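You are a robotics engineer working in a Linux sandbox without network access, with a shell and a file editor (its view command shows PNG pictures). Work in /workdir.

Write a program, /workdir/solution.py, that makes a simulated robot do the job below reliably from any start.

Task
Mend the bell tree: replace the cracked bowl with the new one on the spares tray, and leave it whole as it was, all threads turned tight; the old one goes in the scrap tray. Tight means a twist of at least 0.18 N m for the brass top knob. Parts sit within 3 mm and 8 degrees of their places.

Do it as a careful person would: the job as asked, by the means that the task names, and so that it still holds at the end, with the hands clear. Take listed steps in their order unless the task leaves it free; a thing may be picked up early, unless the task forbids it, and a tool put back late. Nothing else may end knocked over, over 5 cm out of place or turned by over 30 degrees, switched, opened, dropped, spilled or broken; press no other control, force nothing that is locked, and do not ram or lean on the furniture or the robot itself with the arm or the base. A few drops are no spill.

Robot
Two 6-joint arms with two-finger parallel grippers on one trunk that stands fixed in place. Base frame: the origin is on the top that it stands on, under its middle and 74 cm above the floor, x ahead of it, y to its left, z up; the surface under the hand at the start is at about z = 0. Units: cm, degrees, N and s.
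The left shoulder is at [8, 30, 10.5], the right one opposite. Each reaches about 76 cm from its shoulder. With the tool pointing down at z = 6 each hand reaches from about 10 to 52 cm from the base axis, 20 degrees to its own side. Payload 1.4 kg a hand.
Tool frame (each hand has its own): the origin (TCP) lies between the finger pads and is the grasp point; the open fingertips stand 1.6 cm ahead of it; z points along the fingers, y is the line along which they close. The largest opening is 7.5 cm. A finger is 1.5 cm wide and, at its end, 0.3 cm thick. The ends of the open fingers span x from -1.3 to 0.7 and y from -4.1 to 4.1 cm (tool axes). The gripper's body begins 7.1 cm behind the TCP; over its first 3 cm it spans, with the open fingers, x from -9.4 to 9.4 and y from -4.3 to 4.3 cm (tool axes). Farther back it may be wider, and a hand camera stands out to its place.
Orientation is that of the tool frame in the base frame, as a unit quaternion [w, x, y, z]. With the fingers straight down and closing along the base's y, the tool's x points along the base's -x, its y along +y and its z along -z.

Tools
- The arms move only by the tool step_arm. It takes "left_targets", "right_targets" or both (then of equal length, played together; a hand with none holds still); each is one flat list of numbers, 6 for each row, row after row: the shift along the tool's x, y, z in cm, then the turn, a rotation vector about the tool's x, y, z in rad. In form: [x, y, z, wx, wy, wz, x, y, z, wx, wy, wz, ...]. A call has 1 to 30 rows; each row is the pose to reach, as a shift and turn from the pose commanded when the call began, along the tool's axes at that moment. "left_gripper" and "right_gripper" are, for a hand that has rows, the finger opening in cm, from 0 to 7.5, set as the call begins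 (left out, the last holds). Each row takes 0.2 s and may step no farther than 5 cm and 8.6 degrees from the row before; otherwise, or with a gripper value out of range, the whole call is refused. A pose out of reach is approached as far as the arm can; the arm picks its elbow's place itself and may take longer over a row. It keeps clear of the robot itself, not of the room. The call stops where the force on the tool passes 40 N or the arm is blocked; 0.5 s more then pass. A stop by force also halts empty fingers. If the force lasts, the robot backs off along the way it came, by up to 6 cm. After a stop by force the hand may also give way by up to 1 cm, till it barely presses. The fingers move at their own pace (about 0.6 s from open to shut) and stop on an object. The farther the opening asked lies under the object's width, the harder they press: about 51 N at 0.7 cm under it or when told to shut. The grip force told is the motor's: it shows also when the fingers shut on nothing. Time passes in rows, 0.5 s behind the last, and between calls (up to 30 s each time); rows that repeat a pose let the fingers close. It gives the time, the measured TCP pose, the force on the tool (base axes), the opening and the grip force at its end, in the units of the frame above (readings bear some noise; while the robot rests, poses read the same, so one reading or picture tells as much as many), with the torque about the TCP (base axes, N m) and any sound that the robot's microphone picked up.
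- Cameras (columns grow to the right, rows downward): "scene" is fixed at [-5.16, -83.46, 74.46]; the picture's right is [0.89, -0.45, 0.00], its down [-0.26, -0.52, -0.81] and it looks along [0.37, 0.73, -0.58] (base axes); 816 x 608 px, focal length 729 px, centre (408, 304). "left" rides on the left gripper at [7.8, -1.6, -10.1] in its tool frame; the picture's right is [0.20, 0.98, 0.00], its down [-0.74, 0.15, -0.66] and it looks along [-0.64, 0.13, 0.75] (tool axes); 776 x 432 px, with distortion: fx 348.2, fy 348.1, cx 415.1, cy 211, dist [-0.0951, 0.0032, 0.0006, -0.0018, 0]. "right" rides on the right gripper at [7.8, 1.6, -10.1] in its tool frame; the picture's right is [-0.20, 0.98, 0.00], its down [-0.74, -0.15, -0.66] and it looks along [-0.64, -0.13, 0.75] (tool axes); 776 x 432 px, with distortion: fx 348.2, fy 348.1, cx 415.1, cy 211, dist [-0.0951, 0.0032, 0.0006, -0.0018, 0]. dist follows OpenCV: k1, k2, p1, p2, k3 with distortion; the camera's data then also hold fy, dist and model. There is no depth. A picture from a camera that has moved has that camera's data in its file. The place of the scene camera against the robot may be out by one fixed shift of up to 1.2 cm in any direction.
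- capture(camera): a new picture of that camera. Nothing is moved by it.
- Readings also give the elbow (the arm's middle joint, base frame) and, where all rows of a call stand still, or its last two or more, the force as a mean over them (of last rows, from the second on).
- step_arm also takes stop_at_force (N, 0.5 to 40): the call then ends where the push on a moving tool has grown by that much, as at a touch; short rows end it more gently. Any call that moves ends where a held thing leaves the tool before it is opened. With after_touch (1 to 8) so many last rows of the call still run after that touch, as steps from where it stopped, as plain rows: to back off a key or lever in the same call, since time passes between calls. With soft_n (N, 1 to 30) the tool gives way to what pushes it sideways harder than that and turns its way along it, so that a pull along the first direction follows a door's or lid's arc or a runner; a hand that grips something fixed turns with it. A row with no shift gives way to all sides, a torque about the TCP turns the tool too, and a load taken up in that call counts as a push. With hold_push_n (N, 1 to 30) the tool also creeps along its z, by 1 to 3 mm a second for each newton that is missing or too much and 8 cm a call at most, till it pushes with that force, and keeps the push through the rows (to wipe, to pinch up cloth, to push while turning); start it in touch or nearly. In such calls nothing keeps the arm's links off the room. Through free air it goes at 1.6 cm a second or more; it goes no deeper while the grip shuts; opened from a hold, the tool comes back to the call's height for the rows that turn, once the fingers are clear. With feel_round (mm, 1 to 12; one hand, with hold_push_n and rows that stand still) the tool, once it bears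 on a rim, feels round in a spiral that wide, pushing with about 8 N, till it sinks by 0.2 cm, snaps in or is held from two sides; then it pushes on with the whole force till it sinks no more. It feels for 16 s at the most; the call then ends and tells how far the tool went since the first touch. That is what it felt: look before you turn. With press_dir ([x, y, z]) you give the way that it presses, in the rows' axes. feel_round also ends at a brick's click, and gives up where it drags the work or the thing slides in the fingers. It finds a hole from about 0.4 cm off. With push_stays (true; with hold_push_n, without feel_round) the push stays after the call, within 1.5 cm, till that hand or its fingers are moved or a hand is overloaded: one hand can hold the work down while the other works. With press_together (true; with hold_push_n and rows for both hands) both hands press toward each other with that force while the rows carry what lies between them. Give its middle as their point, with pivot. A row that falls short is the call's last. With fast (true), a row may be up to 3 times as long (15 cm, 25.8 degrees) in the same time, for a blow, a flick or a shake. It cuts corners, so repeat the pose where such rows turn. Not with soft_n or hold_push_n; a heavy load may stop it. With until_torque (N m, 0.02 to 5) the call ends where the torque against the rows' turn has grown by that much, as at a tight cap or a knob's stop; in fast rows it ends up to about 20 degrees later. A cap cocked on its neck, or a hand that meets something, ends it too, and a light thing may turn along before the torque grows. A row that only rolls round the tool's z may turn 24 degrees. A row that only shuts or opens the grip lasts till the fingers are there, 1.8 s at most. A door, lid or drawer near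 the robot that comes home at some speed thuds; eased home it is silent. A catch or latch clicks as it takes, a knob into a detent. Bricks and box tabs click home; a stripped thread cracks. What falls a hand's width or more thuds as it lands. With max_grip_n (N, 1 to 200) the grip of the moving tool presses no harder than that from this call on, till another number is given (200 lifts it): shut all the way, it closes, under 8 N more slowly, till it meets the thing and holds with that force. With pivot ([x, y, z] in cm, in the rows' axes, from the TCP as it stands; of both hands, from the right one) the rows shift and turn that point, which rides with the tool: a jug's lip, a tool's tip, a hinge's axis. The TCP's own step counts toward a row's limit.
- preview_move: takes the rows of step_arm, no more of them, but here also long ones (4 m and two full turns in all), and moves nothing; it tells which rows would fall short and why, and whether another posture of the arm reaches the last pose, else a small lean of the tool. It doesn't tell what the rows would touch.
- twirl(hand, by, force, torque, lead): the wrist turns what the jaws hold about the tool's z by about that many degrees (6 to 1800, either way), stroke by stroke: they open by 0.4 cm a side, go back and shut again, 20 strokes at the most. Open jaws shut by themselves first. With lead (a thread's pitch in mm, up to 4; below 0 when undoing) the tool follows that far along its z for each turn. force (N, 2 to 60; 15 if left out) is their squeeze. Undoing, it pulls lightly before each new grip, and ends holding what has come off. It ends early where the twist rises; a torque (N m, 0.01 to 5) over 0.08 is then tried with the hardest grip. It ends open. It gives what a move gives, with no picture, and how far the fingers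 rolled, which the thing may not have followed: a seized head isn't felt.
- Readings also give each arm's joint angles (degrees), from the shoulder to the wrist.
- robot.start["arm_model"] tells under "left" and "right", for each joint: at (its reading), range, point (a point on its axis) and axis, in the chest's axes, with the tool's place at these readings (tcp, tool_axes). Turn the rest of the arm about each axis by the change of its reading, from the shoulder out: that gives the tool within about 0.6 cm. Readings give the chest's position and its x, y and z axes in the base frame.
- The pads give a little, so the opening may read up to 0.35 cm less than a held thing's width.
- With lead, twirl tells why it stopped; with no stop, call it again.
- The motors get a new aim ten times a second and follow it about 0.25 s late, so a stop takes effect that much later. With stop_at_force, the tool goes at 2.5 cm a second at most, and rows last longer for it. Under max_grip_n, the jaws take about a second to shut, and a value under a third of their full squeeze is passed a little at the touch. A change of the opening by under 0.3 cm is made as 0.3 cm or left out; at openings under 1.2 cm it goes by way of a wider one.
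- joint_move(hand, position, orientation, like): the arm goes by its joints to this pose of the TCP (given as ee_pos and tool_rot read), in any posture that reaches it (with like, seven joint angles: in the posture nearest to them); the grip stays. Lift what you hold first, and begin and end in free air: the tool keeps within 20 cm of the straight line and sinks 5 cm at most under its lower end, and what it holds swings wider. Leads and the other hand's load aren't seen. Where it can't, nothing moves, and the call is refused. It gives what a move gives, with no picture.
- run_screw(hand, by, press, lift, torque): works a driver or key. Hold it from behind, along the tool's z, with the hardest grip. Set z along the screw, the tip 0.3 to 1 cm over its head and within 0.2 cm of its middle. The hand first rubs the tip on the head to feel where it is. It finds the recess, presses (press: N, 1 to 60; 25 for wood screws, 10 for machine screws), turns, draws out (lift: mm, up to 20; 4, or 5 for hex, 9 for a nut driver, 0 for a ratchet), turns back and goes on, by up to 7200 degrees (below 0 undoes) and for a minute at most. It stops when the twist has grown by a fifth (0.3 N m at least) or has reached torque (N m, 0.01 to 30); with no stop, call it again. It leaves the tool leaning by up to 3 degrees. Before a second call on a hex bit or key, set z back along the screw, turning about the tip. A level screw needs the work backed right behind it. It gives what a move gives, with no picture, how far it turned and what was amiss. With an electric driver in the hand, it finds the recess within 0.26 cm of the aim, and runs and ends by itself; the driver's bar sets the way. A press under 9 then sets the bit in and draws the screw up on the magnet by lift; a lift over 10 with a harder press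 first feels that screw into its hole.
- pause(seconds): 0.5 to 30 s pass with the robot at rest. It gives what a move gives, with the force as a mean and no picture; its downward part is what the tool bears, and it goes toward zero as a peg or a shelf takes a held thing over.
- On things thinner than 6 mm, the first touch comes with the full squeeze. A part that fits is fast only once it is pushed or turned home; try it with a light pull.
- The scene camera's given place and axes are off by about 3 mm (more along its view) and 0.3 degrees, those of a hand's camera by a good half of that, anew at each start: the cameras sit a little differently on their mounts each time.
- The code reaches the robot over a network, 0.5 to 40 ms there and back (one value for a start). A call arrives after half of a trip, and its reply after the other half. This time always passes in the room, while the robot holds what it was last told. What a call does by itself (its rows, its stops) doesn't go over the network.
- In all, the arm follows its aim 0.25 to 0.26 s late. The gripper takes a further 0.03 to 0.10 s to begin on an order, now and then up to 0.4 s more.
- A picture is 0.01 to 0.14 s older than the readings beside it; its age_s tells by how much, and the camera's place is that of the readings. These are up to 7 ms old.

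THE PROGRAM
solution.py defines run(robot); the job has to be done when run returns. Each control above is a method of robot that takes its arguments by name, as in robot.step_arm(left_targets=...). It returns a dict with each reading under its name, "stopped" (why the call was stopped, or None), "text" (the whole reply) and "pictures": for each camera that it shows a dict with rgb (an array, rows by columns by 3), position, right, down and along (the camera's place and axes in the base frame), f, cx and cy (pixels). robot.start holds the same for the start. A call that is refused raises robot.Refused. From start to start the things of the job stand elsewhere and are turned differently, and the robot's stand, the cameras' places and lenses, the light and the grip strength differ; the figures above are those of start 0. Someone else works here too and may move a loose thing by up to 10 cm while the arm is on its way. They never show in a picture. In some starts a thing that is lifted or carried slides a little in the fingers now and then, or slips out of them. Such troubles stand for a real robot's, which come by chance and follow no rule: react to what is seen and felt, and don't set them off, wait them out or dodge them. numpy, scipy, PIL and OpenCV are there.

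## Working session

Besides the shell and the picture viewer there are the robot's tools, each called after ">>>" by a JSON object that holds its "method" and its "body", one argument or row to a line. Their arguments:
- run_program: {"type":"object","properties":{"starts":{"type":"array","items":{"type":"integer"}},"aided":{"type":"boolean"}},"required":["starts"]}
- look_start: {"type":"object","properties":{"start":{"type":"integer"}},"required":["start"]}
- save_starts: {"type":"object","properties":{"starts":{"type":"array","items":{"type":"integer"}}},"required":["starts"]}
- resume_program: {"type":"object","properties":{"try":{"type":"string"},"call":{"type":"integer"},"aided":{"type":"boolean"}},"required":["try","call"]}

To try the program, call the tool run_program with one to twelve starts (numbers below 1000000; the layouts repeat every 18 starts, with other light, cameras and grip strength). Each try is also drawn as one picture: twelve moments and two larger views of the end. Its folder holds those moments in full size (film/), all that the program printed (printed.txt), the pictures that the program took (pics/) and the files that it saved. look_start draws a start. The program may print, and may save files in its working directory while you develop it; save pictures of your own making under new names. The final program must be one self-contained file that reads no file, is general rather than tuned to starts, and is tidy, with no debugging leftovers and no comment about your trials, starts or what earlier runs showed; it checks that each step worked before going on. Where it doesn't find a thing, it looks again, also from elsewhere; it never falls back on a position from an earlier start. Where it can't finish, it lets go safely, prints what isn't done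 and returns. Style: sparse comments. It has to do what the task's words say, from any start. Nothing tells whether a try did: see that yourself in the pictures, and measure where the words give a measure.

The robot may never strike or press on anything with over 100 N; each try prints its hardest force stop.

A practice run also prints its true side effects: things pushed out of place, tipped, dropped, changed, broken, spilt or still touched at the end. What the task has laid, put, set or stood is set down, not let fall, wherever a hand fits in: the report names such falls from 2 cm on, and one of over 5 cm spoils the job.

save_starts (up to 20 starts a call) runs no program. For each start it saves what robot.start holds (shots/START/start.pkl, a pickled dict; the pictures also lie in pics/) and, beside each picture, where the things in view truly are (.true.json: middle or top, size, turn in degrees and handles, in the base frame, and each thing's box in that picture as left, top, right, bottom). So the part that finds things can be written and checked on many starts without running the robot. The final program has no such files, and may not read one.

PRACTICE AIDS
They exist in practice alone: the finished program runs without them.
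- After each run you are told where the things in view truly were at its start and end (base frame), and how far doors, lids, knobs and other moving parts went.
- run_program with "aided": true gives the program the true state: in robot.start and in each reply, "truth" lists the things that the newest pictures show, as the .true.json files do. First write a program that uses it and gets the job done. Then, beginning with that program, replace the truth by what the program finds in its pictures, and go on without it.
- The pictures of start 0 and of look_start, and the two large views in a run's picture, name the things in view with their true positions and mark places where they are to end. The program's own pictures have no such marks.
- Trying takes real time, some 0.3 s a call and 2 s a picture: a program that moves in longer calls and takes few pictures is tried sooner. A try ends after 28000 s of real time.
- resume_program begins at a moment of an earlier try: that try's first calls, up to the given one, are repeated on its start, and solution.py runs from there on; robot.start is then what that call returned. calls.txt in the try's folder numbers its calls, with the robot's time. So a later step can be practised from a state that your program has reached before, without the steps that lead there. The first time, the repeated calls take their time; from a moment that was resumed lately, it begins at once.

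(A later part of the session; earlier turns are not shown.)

View /workdir/pics/m0.png

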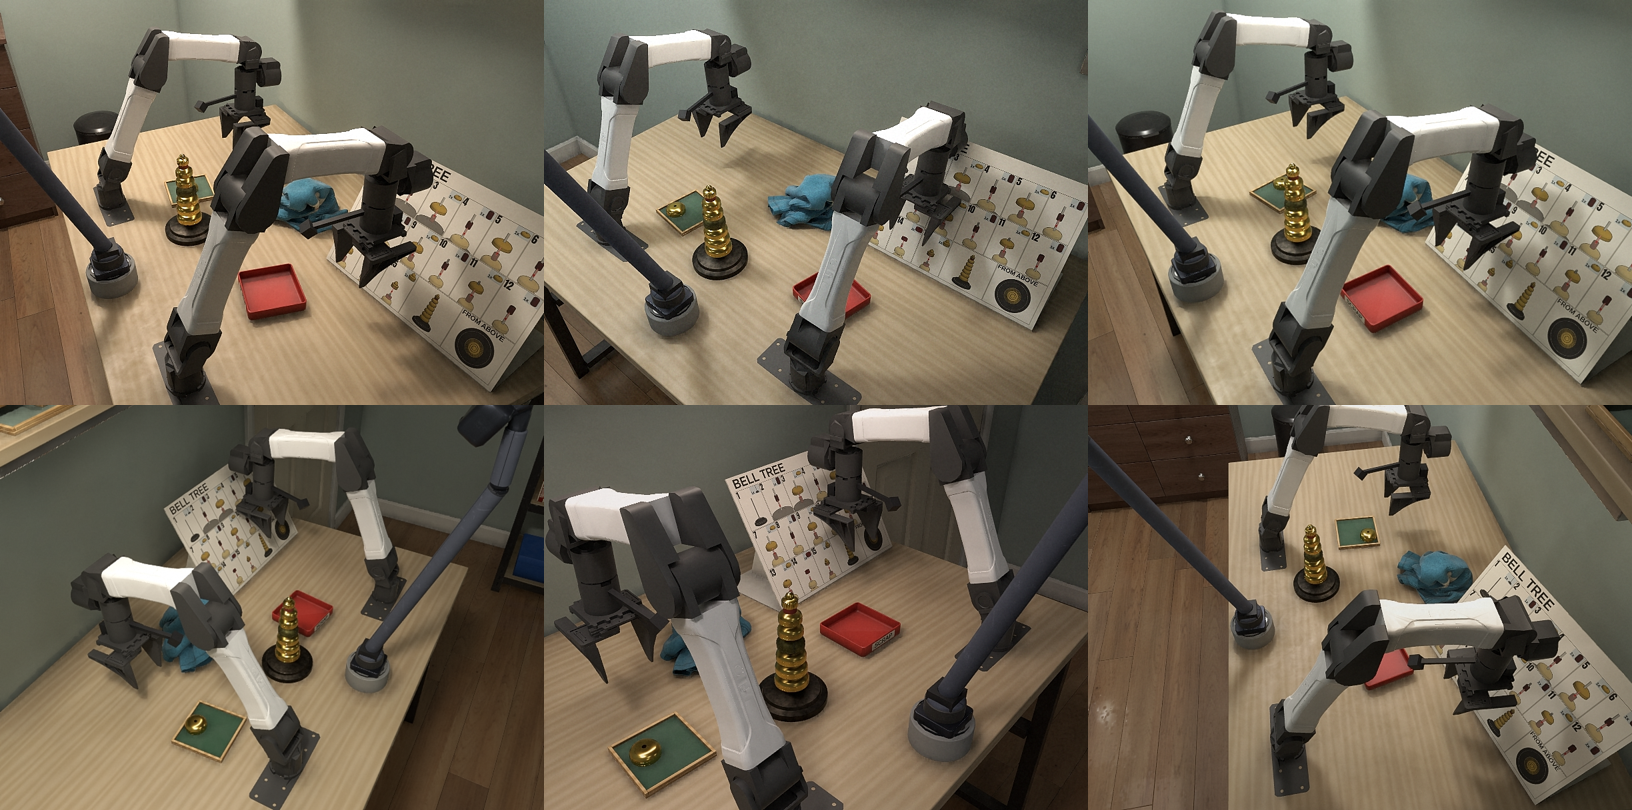

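View /workdir/pics/m1.png

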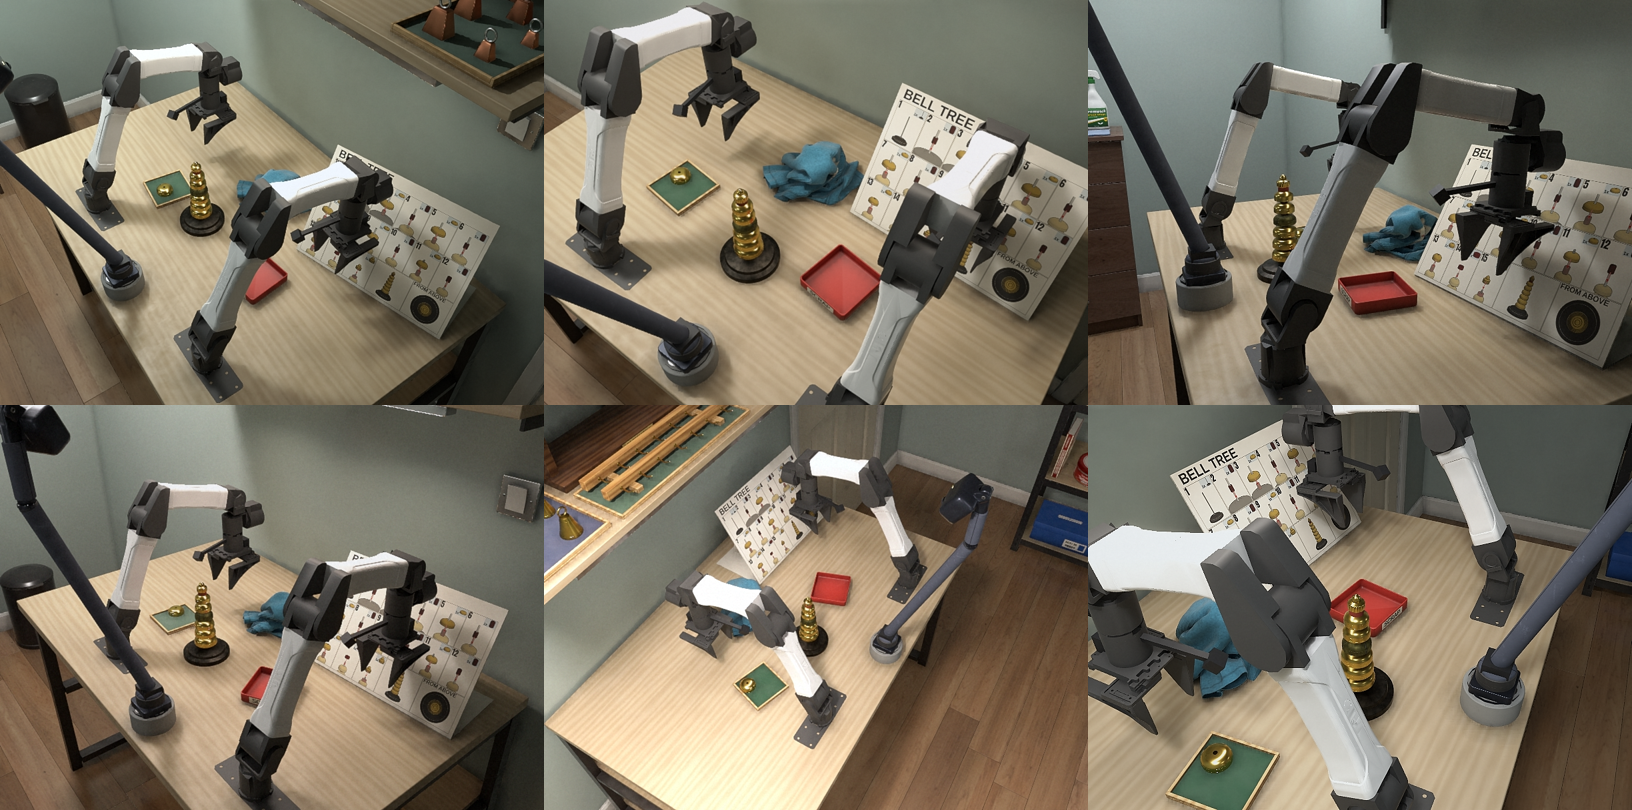

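View /workdir/pics/m2.png

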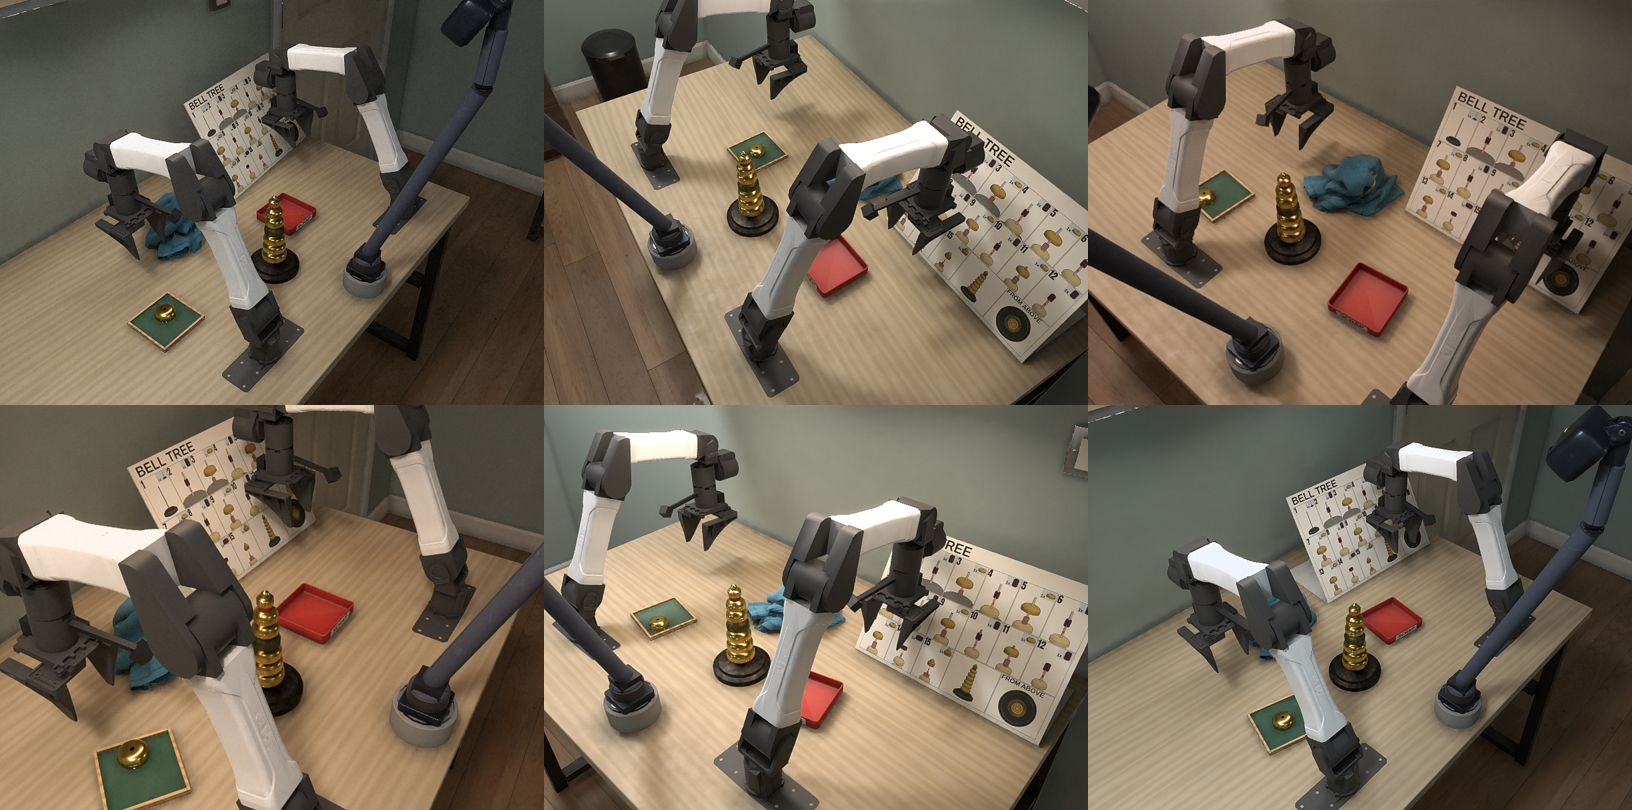

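```bash
cd /workdir && python3 -c "
from PIL import Image
a=Image.open('shots/16/pics/000_scene.png').crop((460,190,816,520)).resize((356*3,330*3),Image.LANCZOS)
b=Image.open('shots/4/pics/000_scene.png').crop((310,260,440,480)).resize((130*4,220*4),Image.LANCZOS)
W=Image.new('RGB',(1600,990));W.paste(a,(0,0));W.paste(b,(1070,0));W.save('pics/z.png')
"
```

```text
(no output)
```

View /workdir/pics/z.png

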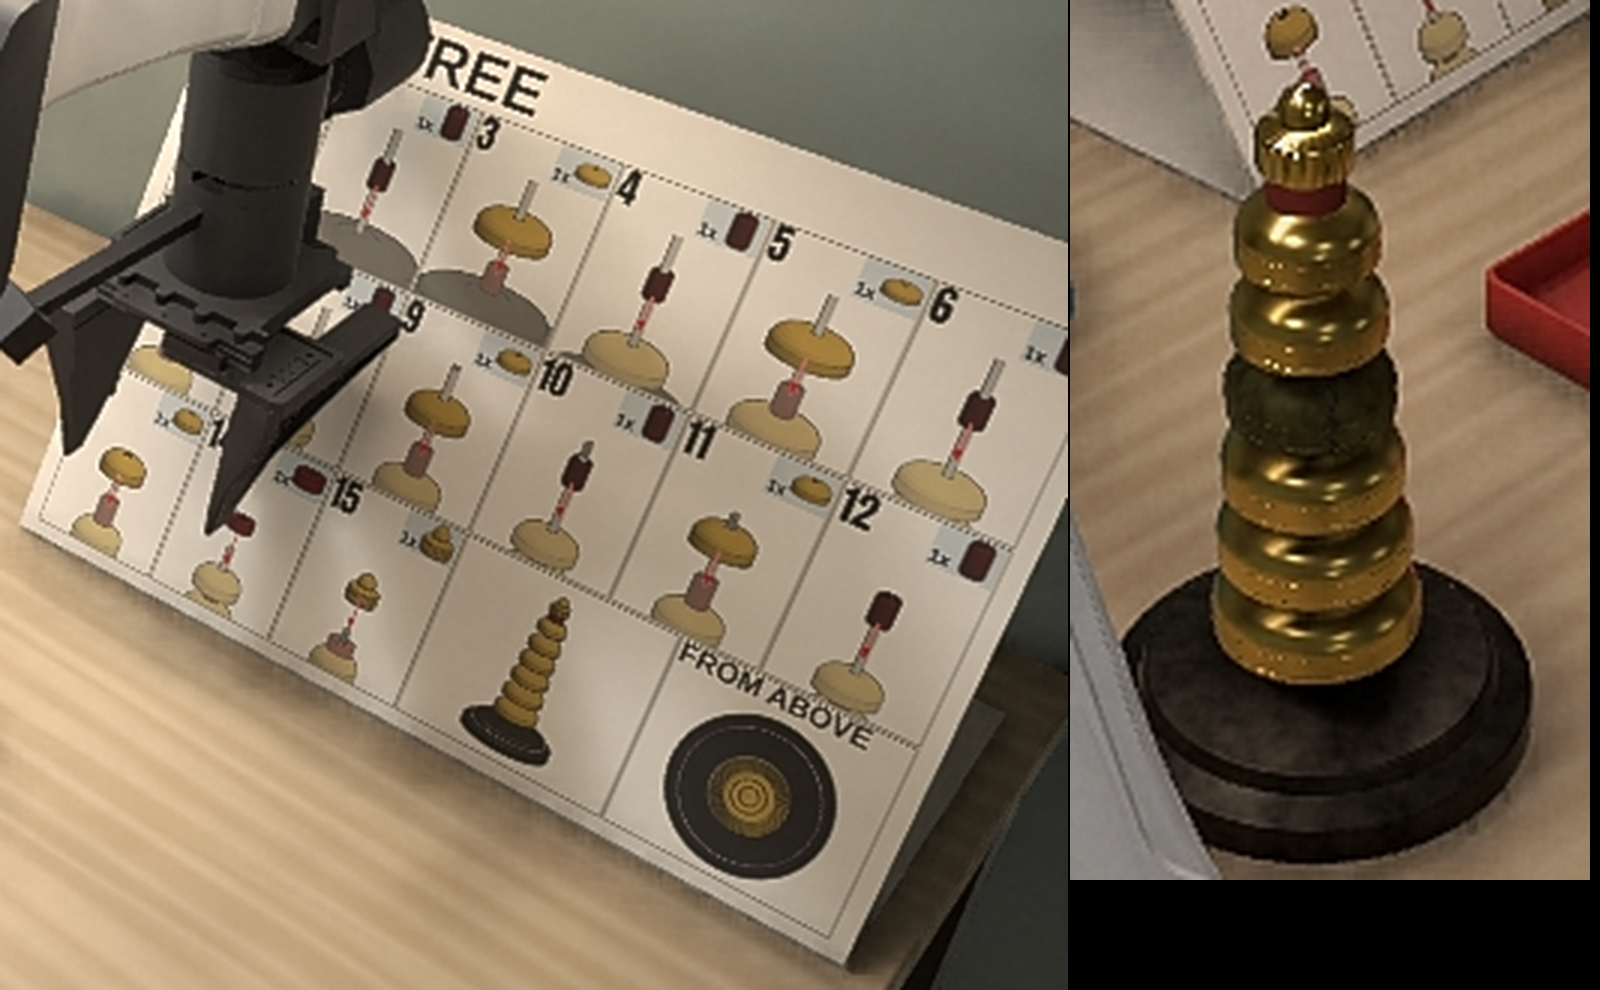

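```bash
mkdir -p /workdir/dev && cd /workdir/dev && cat > base0.py <<'EOF'
import pickle, time
import numpy as np
import cv2
from scipy.spatial.transform import Rotation as Rot
from scipy.optimize import least_squares

def unit(v):
    v = np.asarray(v, float); return v / np.linalg.norm(v)
def rot(v):
    return Rot.from_rotvec(v).as_matrix()
def rotvec(R):
    return Rot.from_matrix(R).as_rotvec()
def from_quat(q):
    return Rot.from_quat([q[1], q[2], q[3], q[0]]).as_matrix()
def to_quat(R):
    x, y, z, w = Rot.from_matrix(R).as_quat(); return [float(w), float(x), float(y), float(z)]
DOWN = np.diag([-1.0, 1.0, -1.0])
def grip_rot(yaw, lean=0.0):
    """yaw 0: camera towards -x. lean>0: camera moves over the TCP."""
    return rot([0, 0, np.radians(yaw)]) @ DOWN @ rot([0, np.radians(lean), 0])

class Kin:
    def __init__(self, model, chest):
        k = [0, 1, 3, 4, 5, 6]
        self.at = np.radians(np.array(model['at'])[k])
        self.lim = np.radians(np.array(model['range'])[k])
        self.pt = np.array(model['point'])[k] + chest
        self.ax = np.array([unit(a) for a in np.array(model['axis'])[k]])
        self.tcp = np.array(model['tcp']) + chest
        u, _, vt = np.linalg.svd(np.array(model['tool_axes']).T)
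        self.R = u @ vt
    def fk(self, q, full=False):
        R = np.eye(3); t = np.zeros(3); P = []; A = []
        for i in range(6):
            P.append(R @ self.pt[i] + t); A.append(R @ self.ax[i])
            Ri = rot(self.ax[i] * (q[i] - self.at[i]))
            t = t + R @ (self.pt[i] - Ri @ self.pt[i]); R = R @ Ri
        p = R @ self.tcp + t
        if full: return p, R @ self.R, np.array(P), np.array(A)
        return p, R @ self.R
    def ik(self, p, R, q0):
        q = np.array(q0, float)
        for _ in range(60):
            pp, RR, P, A = self.fk(q, True)
            e = np.r_[p - pp, 20 * rotvec(R @ RR.T)]
            if np.linalg.norm(e) < 1e-3: break
            J = np.vstack([np.cross(A, pp - P).T, 20 * A.T])
            dq = np.linalg.solve(J.T @ J + 0.5 * np.eye(6), J.T @ e)
            dq *= min(1, 0.4 / np.abs(dq).max())
            q = np.clip(q + dq, self.lim[:, 0], self.lim[:, 1])
        return q, np.linalg.norm(e)

LOG = []
class Arm:
    def __init__(self, robot, side):
        self.robot = robot; self.side = side
        self.kin = Kin(robot.start['arm_model'][side], np.array(robot.start['chest position'])) if 'arm_model' in robot.start else None
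        self.read(robot.start)
        self.cp, self.cR = self.p.copy(), self.R.copy()
    def read(self, r):
        s = self.side
        self.last = r
        self.p = np.array(r[s + '_ee_pos'], float); self.R = from_quat(r[s + '_tool_rot'])
        self.q = np.radians(np.array(r[s + '_joint angles'])[[0, 1, 3, 4, 5, 6]])
        self.gap = r[s + '_finger_gap']; self.force = np.array(r[s + '_contact_force'])
        return r
    def rows(self, poses, grip=None, **kw):
        flat = []
        for p, R in poses:
            flat += list(self.cR.T @ (p - self.cp)) + list(rotvec(self.cR.T @ R))
        a = {self.side + '_targets': [float(v) for v in flat]}
        if grip is not None: a[self.side + '_gripper'] = float(grip)
        r = self.robot.step_arm(**a, **kw)
        self.cp, self.cR = np.array(poses[-1][0], float), poses[-1][1]
        self.read(r); self.log('rows', r)
        return r
    def log(self, what, r):
        LOG.append(dict(what=what, side=self.side, cp=self.cp.copy(), cR=self.cR.copy(), r={k: v for k, v in r.items() if k != 'pictures'}))
    def line(self, p, R=None, step=3.0, hold=0, grip=None, **kw):
        p = np.array(p, float); R = self.cR if R is None else R
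        w = rotvec(self.cR.T @ R)
        n = int(max(1, np.ceil(np.linalg.norm(p - self.cp) / step), np.ceil(np.degrees(np.linalg.norm(w)) / 8)))
        poses = [(self.cp + (p - self.cp) * k / n, self.cR @ rot(w * k / n)) for k in range(1, n + 1)]
        poses += [poses[-1]] * hold
        for i in range(0, len(poses), 30):
            r = self.rows(poses[i:i + 30], grip, **kw)
            if r['stopped']: print('STOPPED', r['stopped']); break
        return r
    def jump(self, p, R, like=None):
        kw = {}
        if like is not None: kw['like'] = [float(v) for v in np.insert(np.degrees(like), 2, 0)]
        r = self.robot.joint_move(hand=self.side, position=[float(v) for v in p], orientation=to_quat(R), **kw)
        self.cp, self.cR = np.array(p, float), R
        self.read(r); self.log('jump', r)
        return r
    def show(self, tag=''):
        print(tag, self.side, 'cmd', self.cp.round(2), 'err', (self.p - self.cp).round(2), 'rot', np.degrees(rotvec(self.R @ self.cR.T)).round(2), 'F', self.force, 'T', self.last[self.side + '_torque'], 'gap', self.gap, self.last[self.side + '_finger_force'], 'q', np.degrees(self.q).round(1), 't', self.last['time_s'])
SHOTS = []
def snap(robot, cam, tag=''):
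    r = robot.capture(camera=cam)
    SHOTS.append(dict(tag=tag, cam=cam, r=r))
    return r
def dump():
    pickle.dump(dict(log=LOG, shots=SHOTS), open('data.pkl', 'wb'))
def truth(r, name):
    return [t for t in r.get('truth', []) if t['name'] == name and 'centre' in t]
EOF
cat > t1.py <<'EOF'
from base0 import *
d=pickle.load(open('../shots/0/start.pkl','rb'))
for side in ('left','right'):
    K=Kin(d['arm_model'][side],np.array(d['chest position']))
    print(K.fk(K.at), from_quat(d[side+'_tool_rot']))
    for tree in ([20.7,9.8],[16.9,12.9],[23,-5.5],[24,15.1],[16.7,4.1],[27.2,8]):
        b=np.degrees(np.arctan2(tree[1]-K.pt[0][1],tree[0]-K.pt[0][0]))
        print(side,tree,'bearing',b.round(0),'dist',np.hypot(tree[1]-K.pt[0][1],tree[0]-K.pt[0][0]).round(1))
        for dy,lean in ((0,0),(0,15),(0,35),(0,-20),(60,0),(90,0),(90,20),(-90,0),(110,30)):
            out=[]
            for z in (2,12,20,23,26,30,34):
                q0=K.at.copy(); q0[0]=np.radians(b)*K.ax[0][2]
                q,e=K.ik(np.r_[tree,z],grip_rot(b+dy,lean),q0)
                out.append('%d:%s'%(z,'%.0f'%np.degrees(q[3]) if e<0.05 else 'X%.1f'%e))
            print('    ',dy,lean,out)
EOF
python3 t1.py
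```

```text
(array([39.85, 29.55, 11.31]), array([[-9.99887251e-01,  6.38429513e-04, -1.50025843e-02],
       [ 7.61435569e-04,  9.99966133e-01, -8.19470996e-03],
       [ 1.49968445e-02, -8.20520951e-03, -9.99853874e-01]])) [[-9.99872010e-01 -6.39948804e-05 -1.59987201e-02]
 [ 6.39948804e-05  9.99968003e-01 -7.99936005e-03]
 [ 1.59987201e-02 -7.99936005e-03 -9.99840013e-01]]
left [20.7, 9.8] bearing -54.0 dist 25.0
     0 0 ['2:52', '12:74', '20:X3.0', '23:X8.4', '26:X23.6', '30:X29.6', '34:X25.3']
     0 15 ['2:66', '12:88', '20:X14.5', '23:X31.7', '26:X33.5', '30:X29.1', '34:X29.7']
     0 35 ['2:85', '12:X11.6', '20:X30.0', '23:X37.6', '26:X34.5', '30:X35.1', '34:X35.3']
     0 -20 ['2:32', '12:56', '20:74', '23:81', '26:88', '30:X7.2', '34:X23.9']
     60 0 ['2:51', '12:74', '20:X2.7', '23:X7.7', '26:X17.5', '30:X28.0', '34:X24.3']
     90 0 ['2:51', '12:74', '20:X2.7', '23:X7.4', '26:X14.8', '30:X25.5', '34:X28.1']
     90 20 ['2:53', '12:76', '20:X3.4', '23:X7.9', '26:X14.5', '30:X26.5', '34:X28.3']
     -90 0 ['2:51', '12:74', '20:X2.7', '23:X7.4', '26:X14.8', '30:X27.5', '34:X27.9']
     110 30 ['2:44', '12:69', '20:88', '23:X3.3', '26:X7.3', '30:X15.3', '34:X26.1']
left [16.9, 12.9] bearing -57.0 dist 20.3
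     0 0 ['2:51', '12:75', '20:X2.7', '23:X7.5', '26:X15.4', '30:X24.1', '34:X32.7']
     0 15 ['2:63', '12:85', '20:X10.6', '23:X34.8', '26:X36.5', '30:X35.8', '34:X31.1']
     0 35 ['2:79', '12:X6.8', '20:X38.6', '23:X39.8', '26:X40.9', '30:X35.3', '34:X38.2']
     0 -20 ['2:35', '12:60', '20:77', '23:83', '26:X1.2', '30:X7.8', '34:X22.6']
     60 0 ['2:51', '12:75', '20:X3.0', '23:X7.6', '26:X14.6', '30:X33.1', '34:X33.8']
     90 0 ['2:52', '12:76', '20:X3.4', '23:X7.9', '26:X14.5', '30:X35.9', '34:X36.6']
     90 20 ['2:53', '12:78', '20:X4.4', '23:X8.9', '26:X15.2', '30:X30.9', '34:X32.3']
     -90 0 ['2:52', '12:76', '20:X3.4', '23:X7.9', '26:X14.5', '30:X32.5', '34:X31.5']
     110 30 ['2:47', '12:74', '20:X2.3', '23:X6.0', '26:X10.3', '30:X19.7', '34:X37.0']
left [23, -5.5] bearing -64.0 dist 39.4
     0 0 ['2:66', '12:X0.4', '20:X15.8', '23:X16.3', '26:X16.6', '30:X17.0', '34:X17.6']
     0 15 ['2:X1.7', '12:X16.0', '20:X19.5', '23:X20.1', '26:X20.7', '30:X21.4', '34:X22.2']
     0 35 ['2:X17.0', '12:X22.3', '20:X24.9', '23:X25.7', '26:X26.4', '30:X27.4', '34:X28.4']
     0 -20 ['2:35', '12:57', '20:77', '23:87', '26:X4.8', '30:X11.7', '34:X11.7']
     60 0 ['2:62', '12:85', '20:X10.0', '23:X16.9', '26:X18.1', '30:X18.3', '34:X18.5']
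     90 0 ['2:60', '12:81', '20:X15.6', '23:X15.0', '26:X16.1', '30:X18.3', '34:X19.3']
     90 20 ['2:62', '12:83', '20:X11.9', '23:X18.7', '26:X19.1', '30:X20.1', '34:X20.2']
     -90 0 ['2:60', '12:81', '20:X15.5', '23:X13.0', '26:X16.1', '30:X18.4', '34:X19.4']
     110 30 ['2:47', '12:67', '20:86', '23:X2.9', '26:X8.9', '30:X18.0', '34:X18.9']
left [24, 15.1] bearing -40.0 dist 23.4
     0 0 ['2:51', '12:74', '20:X2.7', '23:X7.8', '26:X28.1', '30:X29.9', '34:X26.0']
     0 15 ['2:65', '12:87', '20:X12.5', '23:X34.1', '26:X34.2', '30:X32.9', '34:X30.8']
     0 35 ['2:83', '12:X9.5', '20:X28.8', '23:X38.9', '26:X34.6', '30:X36.2', '34:X36.3']
     0 -20 ['2:32', '12:57', '20:75', '23:82', '26:X0.3', '30:X7.2', '34:X25.4']
     60 0 ['2:51', '12:74', '20:X2.7', '23:X7.5', '26:X15.6', '30:X26.1', '34:X32.2']
     90 0 ['2:51', '12:75', '20:X2.8', '23:X7.4', '26:X14.4', '30:X34.2', '34:X29.3']
     90 20 ['2:52', '12:76', '20:X3.6', '23:X8.1', '26:X14.5', '30:X34.1', '34:X34.9']
     -90 0 ['2:51', '12:75', '20:X2.8', '23:X7.4', '26:X14.4', '30:X29.7', '34:X29.3']
     110 30 ['2:45', '12:71', '20:X0.5', '23:X4.1', '26:X8.2', '30:X16.3', '34:X29.0']
left [16.7, 4.1] bearing -68.0 dist 28.0
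     0 0 ['2:53', '12:75', '20:X3.9', '23:X10.5', '26:X20.1', '30:X22.3', '34:X24.8']
     0 15 ['2:69', '12:X1.4', '20:X28.7', '23:X29.8', '26:X26.2', '30:X27.4', '34:X27.4']
     0 35 ['2:X1.5', '12:X31.1', '20:X30.3', '23:X31.6', '26:X32.4', '30:X32.7', '34:X33.3']
     0 -20 ['2:31', '12:55', '20:73', '23:80', '26:88', '30:X8.0', '34:X17.5']
     60 0 ['2:52', '12:75', '20:X3.2', '23:X8.8', '26:X27.3', '30:X22.9', '34:X24.5']
     90 0 ['2:51', '12:74', '20:X2.8', '23:X7.8', '26:X17.8', '30:X24.5', '34:X30.7']
     90 20 ['2:53', '12:76', '20:X3.4', '23:X8.1', '26:X15.9', '30:X28.9', '34:X25.8']
     -90 0 ['2:51', '12:74', '20:X2.8', '23:X7.8', '26:X17.7', '30:X24.5', '34:X30.7']
     110 30 ['2:43', '12:67', '20:86', '23:X2.2', '26:X6.3', '30:X14.2', '34:X28.7']
left [27.2, 8] bearing -46.0 dist 30.6
     0 0 ['2:55', '12:77', '20:X5.3', '23:X19.7', '26:X21.4', '30:X22.2', '34:X22.3']
     0 15 ['2:73', '12:X3.3', '20:X27.8', '23:X23.2', '26:X24.0', '30:X26.3', '34:X26.5']
     0 35 ['2:X5.0', '12:X24.7', '20:X28.9', '23:X30.2', '26:X31.1', '30:X31.9', '34:X32.3']
     0 -20 ['2:31', '12:54', '20:73', '23:80', '26:X0.1', '30:X11.1', '34:X14.1']
     60 0 ['2:54', '12:76', '20:X4.1', '23:X10.9', '26:X24.3', '30:X21.7', '34:X23.1']
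     90 0 ['2:52', '12:75', '20:X3.3', '23:X8.9', '26:X23.7', '30:X21.6', '34:X23.7']
     90 20 ['2:54', '12:76', '20:X3.7', '23:X8.8', '26:X26.5', '30:X19.8', '34:X24.3']
     -90 0 ['2:52', '12:75', '20:X3.3', '23:X8.9', '26:X25.2', '30:X27.9', '34:X23.7']
     110 30 ['2:43', '12:66', '20:84', '23:X1.7', '26:X5.8', '30:X14.4', '34:X22.5']
(array([ 39.55, -29.63,  12.19]), array([[-9.99159034e-01, -3.24677226e-04, -4.10014542e-02],
       [-5.76958830e-04,  9.99980976e-01,  6.14130845e-03],
       [ 4.09986802e-02,  6.15979997e-03, -9.99140213e-01]])) [[-9.99118403e-01  1.67923259e-04 -4.19808148e-02]
 [-1.67923259e-04  9.99968015e-01  7.99634567e-03]
 [ 4.19808148e-02  7.99634567e-03 -9.99086418e-01]]
right [20.7, 9.8] bearing 70.0 dist 42.4
     0 0 ['2:72', '12:X8.7', '20:X14.3', '23:X14.8', '26:X15.4', '30:X16.1', '34:X16.9']
     0 15 ['2:X10.1', '12:X16.0', '20:X18.3', '23:X19.0', '26:X19.7', '30:X20.6', '34:X21.6']
     0 35 ['2:X16.5', '12:X21.4', '20:X24.1', '23:X24.9', '26:X25.8', '30:X26.9', '34:X28.0']
     0 -20 ['2:38', '12:60', '20:82', '23:X6.9', '26:X10.1', '30:X10.3', '34:X10.7']
     60 0 ['2:67', '12:X2.0', '20:X15.5', '23:X16.3', '26:X16.6', '30:X17.0', '34:X17.5']
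     90 0 ['2:64', '12:86', '20:X10.1', '23:X13.4', '26:X16.9', '30:X18.2', '34:X18.7']
     90 20 ['2:66', '12:88', '20:X17.0', '23:X17.9', '26:X18.3', '30:X18.7', '34:X18.9']
     -90 0 ['2:64', '12:86', '20:X9.4', '23:X13.4', '26:X16.9', '30:X18.2', '34:X18.7']
     110 30 ['2:49', '12:69', '20:X0.3', '23:X5.3', '26:X15.5', '30:X17.2', '34:X17.3']
right [16.9, 12.9] bearing 76.0 dist 44.3
     0 0 ['2:77', '12:X11.0', '20:X13.0', '23:X13.7', '26:X14.3', '30:X15.2', '34:X16.3']
     0 15 ['2:X9.5', '12:X14.8', '20:X17.3', '23:X18.1', '26:X18.9', '30:X20.0', '34:X21.1']
     0 35 ['2:X15.9', '12:X20.5', '20:X23.3', '23:X24.2', '26:X25.1', '30:X26.3', '34:X27.5']
     0 -20 ['2:40', '12:62', '20:87', '23:X8.4', '26:X8.7', '30:X9.1', '34:X9.9']
     60 0 ['2:71', '12:X9.5', '20:X14.4', '23:X14.9', '26:X15.4', '30:X16.0', '34:X16.7']
     90 0 ['2:67', '12:X1.5', '20:X10.9', '23:X14.9', '26:X16.3', '30:X17.2', '34:X17.6']
     90 20 ['2:69', '12:X2.1', '20:X16.0', '23:X16.5', '26:X16.9', '30:X17.4', '34:X17.8']
     -90 0 ['2:67', '12:X1.5', '20:X10.9', '23:X14.8', '26:X16.3', '30:X17.2', '34:X17.6']
     110 30 ['2:51', '12:71', '20:X1.7', '23:X8.8', '26:X13.7', '30:X15.7', '34:X15.9']
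right [23, -5.5] bearing 55.0 dist 29.8
     0 0 ['2:54', '12:76', '20:X4.8', '23:X14.2', '26:X17.9', '30:X23.1', '34:X23.7']
     0 15 ['2:72', '12:X2.7', '20:X28.6', '23:X29.0', '26:X28.2', '30:X27.5', '34:X27.9']
     0 35 ['2:X3.9', '12:X22.5', '20:X28.2', '23:X31.5', '26:X32.4', '30:X33.2', '34:X33.5']
     0 -20 ['2:31', '12:54', '20:73', '23:80', '26:88', '30:X9.7', '34:X14.3']
     60 0 ['2:53', '12:75', '20:X3.8', '23:X10.1', '26:X19.6', '30:X22.0', '34:X23.9']
     90 0 ['2:52', '12:75', '20:X3.1', '23:X8.5', '26:X26.5', '30:X28.9', '34:X24.2']
     90 20 ['2:54', '12:76', '20:X3.6', '23:X8.5', '26:X19.9', '30:X25.1', '34:X24.4']
     -90 0 ['2:52', '12:75', '20:X3.1', '23:X8.5', '26:X25.8', '30:X25.0', '34:X24.2']
     110 30 ['2:43', '12:66', '20:85', '23:X1.8', '26:X5.9', '30:X14.3', '34:X26.6']
right [24, 15.1] bearing 68.0 dist 48.6
     0 0 ['2:X3.2', '12:X8.3', '20:X10.9', '23:X11.8', '26:X12.8', '30:X14.2', '34:X15.7']
     0 15 ['2:X8.5', '12:X12.8', '20:X15.6', '23:X16.6', '26:X17.6', '30:X19.0', '34:X20.5']
     0 35 ['2:X15.0', '12:X19.1', '20:X22.0', '23:X23.1', '26:X24.1', '30:X25.5', '34:X27.0']
     0 -20 ['2:47', '12:71', '20:X4.8', '23:X5.5', '26:X6.4', '30:X7.7', '34:X9.3']
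     60 0 ['2:88', '12:X9.3', '20:X11.6', '23:X12.3', '26:X13.1', '30:X14.2', '34:X15.4']
     90 0 ['2:77', '12:X5.4', '20:X12.4', '23:X13.4', '26:X14.0', '30:X14.7', '34:X15.6']
     90 20 ['2:80', '12:X10.7', '20:X12.8', '23:X13.5', '26:X14.1', '30:X15.0', '34:X15.9']
     -90 0 ['2:77', '12:X5.4', '20:X12.3', '23:X13.4', '26:X14.0', '30:X14.8', '34:X15.6']
     110 30 ['2:57', '12:78', '20:X8.9', '23:X11.6', '26:X12.1', '30:X12.6', '34:X13.2']
right [16.7, 4.1] bearing 73.0 dist 35.8
     0 0 ['2:60', '12:82', '20:X11.3', '23:X20.6', '26:X20.2', '30:X20.3', '34:X20.4']
     0 15 ['2:81', '12:X17.4', '20:X23.1', '23:X23.6', '26:X23.9', '30:X24.3', '34:X24.7']
     0 35 ['2:X13.1', '12:X25.7', '20:X28.1', '23:X28.7', '26:X29.3', '30:X29.9', '34:X30.6']
     0 -20 ['2:33', '12:55', '20:74', '23:82', '26:X2.5', '30:X13.0', '34:X15.0']
     60 0 ['2:58', '12:80', '20:X9.3', '23:X16.1', '26:X22.4', '30:X21.6', '34:X21.7']
     90 0 ['2:56', '12:78', '20:X6.1', '23:X20.7', '26:X20.2', '30:X19.9', '34:X21.9']
     90 20 ['2:58', '12:79', '20:X6.1', '23:X16.1', '26:X22.9', '30:X23.9', '34:X23.7']
     -90 0 ['2:56', '12:78', '20:X6.1', '23:X20.7', '26:X22.7', '30:X19.9', '34:X21.9']
     110 30 ['2:44', '12:66', '20:84', '23:X1.8', '26:X6.4', '30:X19.5', '34:X14.9']
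right [27.2, 8] bearing 61.0 dist 43.5
     0 0 ['2:74', '12:X11.6', '20:X13.5', '23:X14.1', '26:X14.7', '30:X15.6', '34:X16.5']
     0 15 ['2:X9.8', '12:X15.3', '20:X17.7', '23:X18.5', '26:X19.2', '30:X20.2', '34:X21.3']
     0 35 ['2:X16.1', '12:X20.8', '20:X23.6', '23:X24.5', '26:X25.4', '30:X26.5', '34:X27.7']
     0 -20 ['2:40', '12:61', '20:85', '23:X1.2', '26:X9.2', '30:X9.6', '34:X10.2']
     60 0 ['2:69', '12:X4.8', '20:X15.0', '23:X15.4', '26:X15.8', '30:X16.4', '34:X17.0']
     90 0 ['2:65', '12:X0.4', '20:X11.3', '23:X14.7', '26:X16.7', '30:X17.7', '34:X18.0']
     90 20 ['2:68', '12:X1.0', '20:X16.8', '23:X17.1', '26:X17.5', '30:X17.9', '34:X18.3']
     -90 0 ['2:65', '12:X0.4', '20:X11.3', '23:X14.6', '26:X16.6', '30:X17.7', '34:X18.0']
     110 30 ['2:50', '12:70', '20:X1.1', '23:X6.9', '26:X12.7', '30:X16.3', '34:X16.5']
```

```bash
cd /workdir/dev && cat > e1.py <<'EOF'
def run(robot):
    import os
    print(os.getcwd(), os.listdir('.'), os.path.exists('/workdir/dev'))
    L = Arm(robot, 'left'); Rr = Arm(robot, 'right')
    tree = np.array(truth(robot.start, 'bell tree stand')[0]['centre'][:2])
    print([t['name'] for t in robot.start['truth']])
    def bearing(a, xy): return np.degrees(np.arctan2(xy[1] - a.kin.pt[0][1], xy[0] - a.kin.pt[0][0]))
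    b = bearing(L, tree); br = bearing(Rr, tree)
    try:
        t0 = time.time()
        r = L.line([34, 30, 24], grip_rot(0, -30)); L.show('up')
        print(r['text'], list(r.keys()), list(r['pictures'].keys()), time.time() - t0)
        L.line([33, 28, 8], grip_rot(-10, 0)); L.show('spare')
        snap(robot, 'left')
        L.line([27, 25.6, 6], grip_rot(-10, 0)); L.show('spare')
        snap(robot, 'left')
        L.line([34, 30, 26], grip_rot(0, -30)); L.show('up')
        L.line(np.r_[tree, 26], grip_rot(b, -30)); L.show('over')
        r = snap(robot, 'left'); print(r['text'], list(r.keys()))
        Rr.line([32, -30, 20], grip_rot(0, -30)); Rr.show()
        u = np.array([np.cos(np.radians(br)), np.sin(np.radians(br))])
        Rr.line(np.r_[tree - 12 * u, 19], grip_rot(br, -55)); Rr.show()
        snap(robot, 'right'); snap(robot, 'scene')
        for ax in range(3):
            for d in [0.1] * 6 + [-0.1] * 12 + [0.1] * 6:
                p = L.cp.copy(); p[ax] += d
                t0 = time.time()
                L.line(p); print(ax, L.cp.round(2), L.p, L.force, np.degrees(L.q).round(1), L.last['time_s'], round(time.time() - t0, 2))
        L.line(np.r_[tree, 23.5], grip_rot(b, -30)); L.show('over')
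        snap(robot, 'left'); snap(robot, 'right')
        L.line(np.r_[tree, 20.3], grip_rot(b, -30)); L.show('over')
        snap(robot, 'left'); snap(robot, 'right'); snap(robot, 'scene')
        L.line(L.cp, grip=4.5, hold=2); L.show()
        snap(robot, 'left'); snap(robot, 'right')
    finally:
        dump()
EOF
cat base0.py e1.py > ../solution.py
```

```text
(no output)
```

>>> {"method": "run_program", "body": {
  "starts": [0],
  "aided": true
}}

```text
start 0: the program ran to its end; ended at 71 s after 94 calls; force stops 0; side effects: none; picture: runs/002_start0/film.png
truly, at the start (base frame, cm): bell tree stand middle [20.7, 9.8, 10.1], turned -85.0 degrees; bowl middle [20.7, 9.8, 4.6], turned -85.0 degrees; bowl middle [20.7, 9.8, 7.1], turned -85.0 degrees; bowl middle [20.7, 9.8, 9.6], turned -85.0 degrees; bowl middle [26.0, 25.8, 1.5], turned 83.0 degrees; bowl middle [20.7, 9.8, 14.6], turned -85.0 degrees; bowl middle [20.7, 9.8, 17.0], turned -85.0 degrees; red collar middle [20.7, 9.8, 18.4], turned -85.0 degrees; brass top knob middle [20.7, 9.8, 20.2], turned -85.0 degrees; cracked bowl middle [20.7, 9.8, 12.1], turned -85.0 degrees; scrap tray top [28.4, -18.6, 0.4], turned -103.0 degrees; bell tree leaflet middle [57.3, -33.7, 13.3], turned -81.0 degrees; spares tray middle [26.0, 25.8, 0.6], turned -97.0 degrees; scrap tray middle [28.4, -18.6, 1.3], turned -103.0 degrees; blue t-shirt middle [48.7, 3.1, 3.2], its own corners (two of the hem, then the upper outer ends) [[56.6, 3.5, 0.1], [49.4, 2.7, 0.1], [43.8, 12.9, 0.1], [54.2, -4.6, 0.1]], the middle of its top edge [40.3, 5.3, 0.5], 20% lying open
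truly, at the end (base frame, cm): bell tree stand middle [20.7, 9.8, 10.1], turned -85.0 degrees; bowl middle [20.7, 9.8, 4.6], turned -85.0 degrees; bowl middle [20.7, 9.8, 7.1], turned -85.0 degrees; bowl middle [20.7, 9.8, 9.6], turned -85.0 degrees; bowl middle [26.0, 25.8, 1.5], turned 83.0 degrees; wooden spacer middle [20.7, 9.8, 14.1], turned -85.0 degrees; bowl middle [20.7, 9.8, 14.6], turned -85.0 degrees; wooden spacer middle [20.7, 9.8, 16.6], turned -85.0 degrees; bowl middle [20.7, 9.8, 17.0], turned -85.0 degrees; red collar middle [20.7, 9.8, 18.4], turned -85.0 degrees; brass top knob middle [20.7, 9.8, 20.2], turned -85.0 degrees; cracked bowl middle [20.7, 9.8, 12.1], turned -85.0 degrees; scrap tray top [28.4, -18.6, 0.4], turned -103.0 degrees; spares tray middle [26.0, 25.8, 0.6], turned -97.0 degrees; scrap tray middle [28.4, -18.6, 1.3], turned -103.0 degrees; blue t-shirt middle [48.7, 3.1, 3.2], its own corners (two of the hem, then the upper outer ends) [[56.6, 3.5, 0.1], [49.4, 2.7, 0.1], [43.8, 12.9, 0.1], [54.2, -4.6, 0.1]], the middle of its top edge [40.3, 5.3, 0.5], 20% lying open
 [20.7  9.8 26.6] [20.68  9.8  26.51] [-1.4  2.1 -6. ] [ 54.2 -14.7  86.2  78.2  90.3   0.2] 54.0 0.47
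2 [20.7  9.8 26.5] [20.68  9.8  26.51] [-1.4  0.9 -1.3] [ 54.2 -14.7  86.3  78.2  90.3   0.2] 54.8 0.44
2 [20.7  9.8 26.4] [20.63  9.83 26.43] [ 2.2 -4.4  5.1] [ 54.2 -14.8  86.5  78.2  90.3   0.2] 55.5 0.46
2 [20.7  9.8 26.3] [20.62  9.85 26.26] [ 2.9 -2.4  6.4] [ 54.3 -14.7  86.8  78.1  90.4   0.2] 56.3 0.59
2 [20.7  9.8 26.2] [20.63  9.9  26.14] [ 0.7 -1.   1.9] [ 54.1 -14.8  87.1  78.   90.3   0.2] 57.0 0.46
2 [20.7  9.8 26.1] [20.67  9.87 25.99] [ 0.3 -1.2  2.8] [ 54.1 -14.8  87.5  77.7  90.3   0.2] 57.8 0.46
2 [20.7  9.8 26. ] [20.63  9.9  25.94] [-0.3 -1.2  2.8] [ 54.1 -15.   87.8  77.6  90.3   0.2] 58.5 0.45
2 [20.7  9.8 25.9] [20.61  9.9  25.86] [ 3.7 -4.4  6.3] [ 54.2 -15.1  88.1  77.3  90.4   0.2] 59.2 0.46
2 [20.7  9.8 25.8] [20.64  9.92 25.84] [ 0.  -1.4  1.6] [ 54.1 -15.1  88.1  77.4  90.3   0.2] 60.0 0.44
2 [20.7  9.8 25.7] [20.65  9.92 25.66] [ 1.  -0.8  2.7] [ 54.1 -15.4  88.8  76.9  90.3   0.2] 60.7 0.45
2 [20.7  9.8 25.6] [20.72  9.87 25.5 ] [-0.4 -1.4  1.8] [ 54.  -15.4  89.2  76.5  90.3   0.1] 61.5 0.61
2 [20.7  9.8 25.5] [20.68  9.87 25.4 ] [ 2.7 -1.7  4.2] [ 54.1 -15.5  89.4  76.4  90.3   0.2] 62.2 0.44
2 [20.7  9.8 25.4] [20.65  9.86 25.34] [ 1.1 -0.4  3.3] [ 54.2 -15.6  89.7  76.2  90.4   0.2] 63.0 0.49
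2 [20.7  9.8 25.5] [20.66  9.82 25.36] [-0.7 -0.2  0. ] [ 54.2 -15.6  89.7  76.1  90.4   0.2] 63.7 0.45
2 [20.7  9.8 25.6] [20.69  9.82 25.42] [ 0.1  0.7 -1.1] [ 54.1 -15.6  89.6  76.2  90.3   0.2] 64.5 0.46
2 [20.7  9.8 25.7] [20.68  9.82 25.62] [-0.7  0.7 -1.5] [ 54.1 -15.6  89.1  76.3  90.3   0.2] 65.2 0.46
2 [20.7  9.8 25.8] [20.66  9.77 25.8 ] [ 3.5 -0.7  4.5] [ 54.3 -15.5  88.7  76.5  90.5   0.3] 66.0 0.44
2 [20.7  9.8 25.9] [20.74  9.79 25.88] [ 0.9 -3.3  5.1] [ 54.  -15.3  88.4  76.7  90.3   0.2] 66.7 0.56
2 [20.7  9.8 26. ] [20.69  9.8  25.91] [-0.6  1.3 -1.7] [ 54.2 -15.3  88.2  76.9  90.3   0.2] 67.5 0.42
over left cmd [20.7  9.8 23.5] err [ 0.03  0.07 -0.01] rot [ 0.26 -0.01  0.2 ] F [ 1.4 -4.7  5.8] T [0.12, 0.1, 0.13] gap 7.49 0.0 q [ 54.  -17.5  95.8  71.9  90.3   0.1] t 68.2
over left cmd [20.7  9.8 20.3] err [-0.06  0.13  0.02] rot [ 0.26 -0.01  0.2 ] F [ 1.5 -1.8  4. ] T [0.11, 0.04, 0.04] gap 7.49 0.1 q [ 54.1 -20.3 105.4  65.1  90.4   0.3] t 69.2
 left cmd [20.7  9.8 20.3] err [-0.1   0.11  0.01] rot [0.23 0.   0.3 ] F [ 0. -1.  0.] T [0.05, 0.0, -0.04] gap 4.5 0.1 q [ 54.1 -20.3 105.3  65.2  90.3   0.3] t 70.8
```

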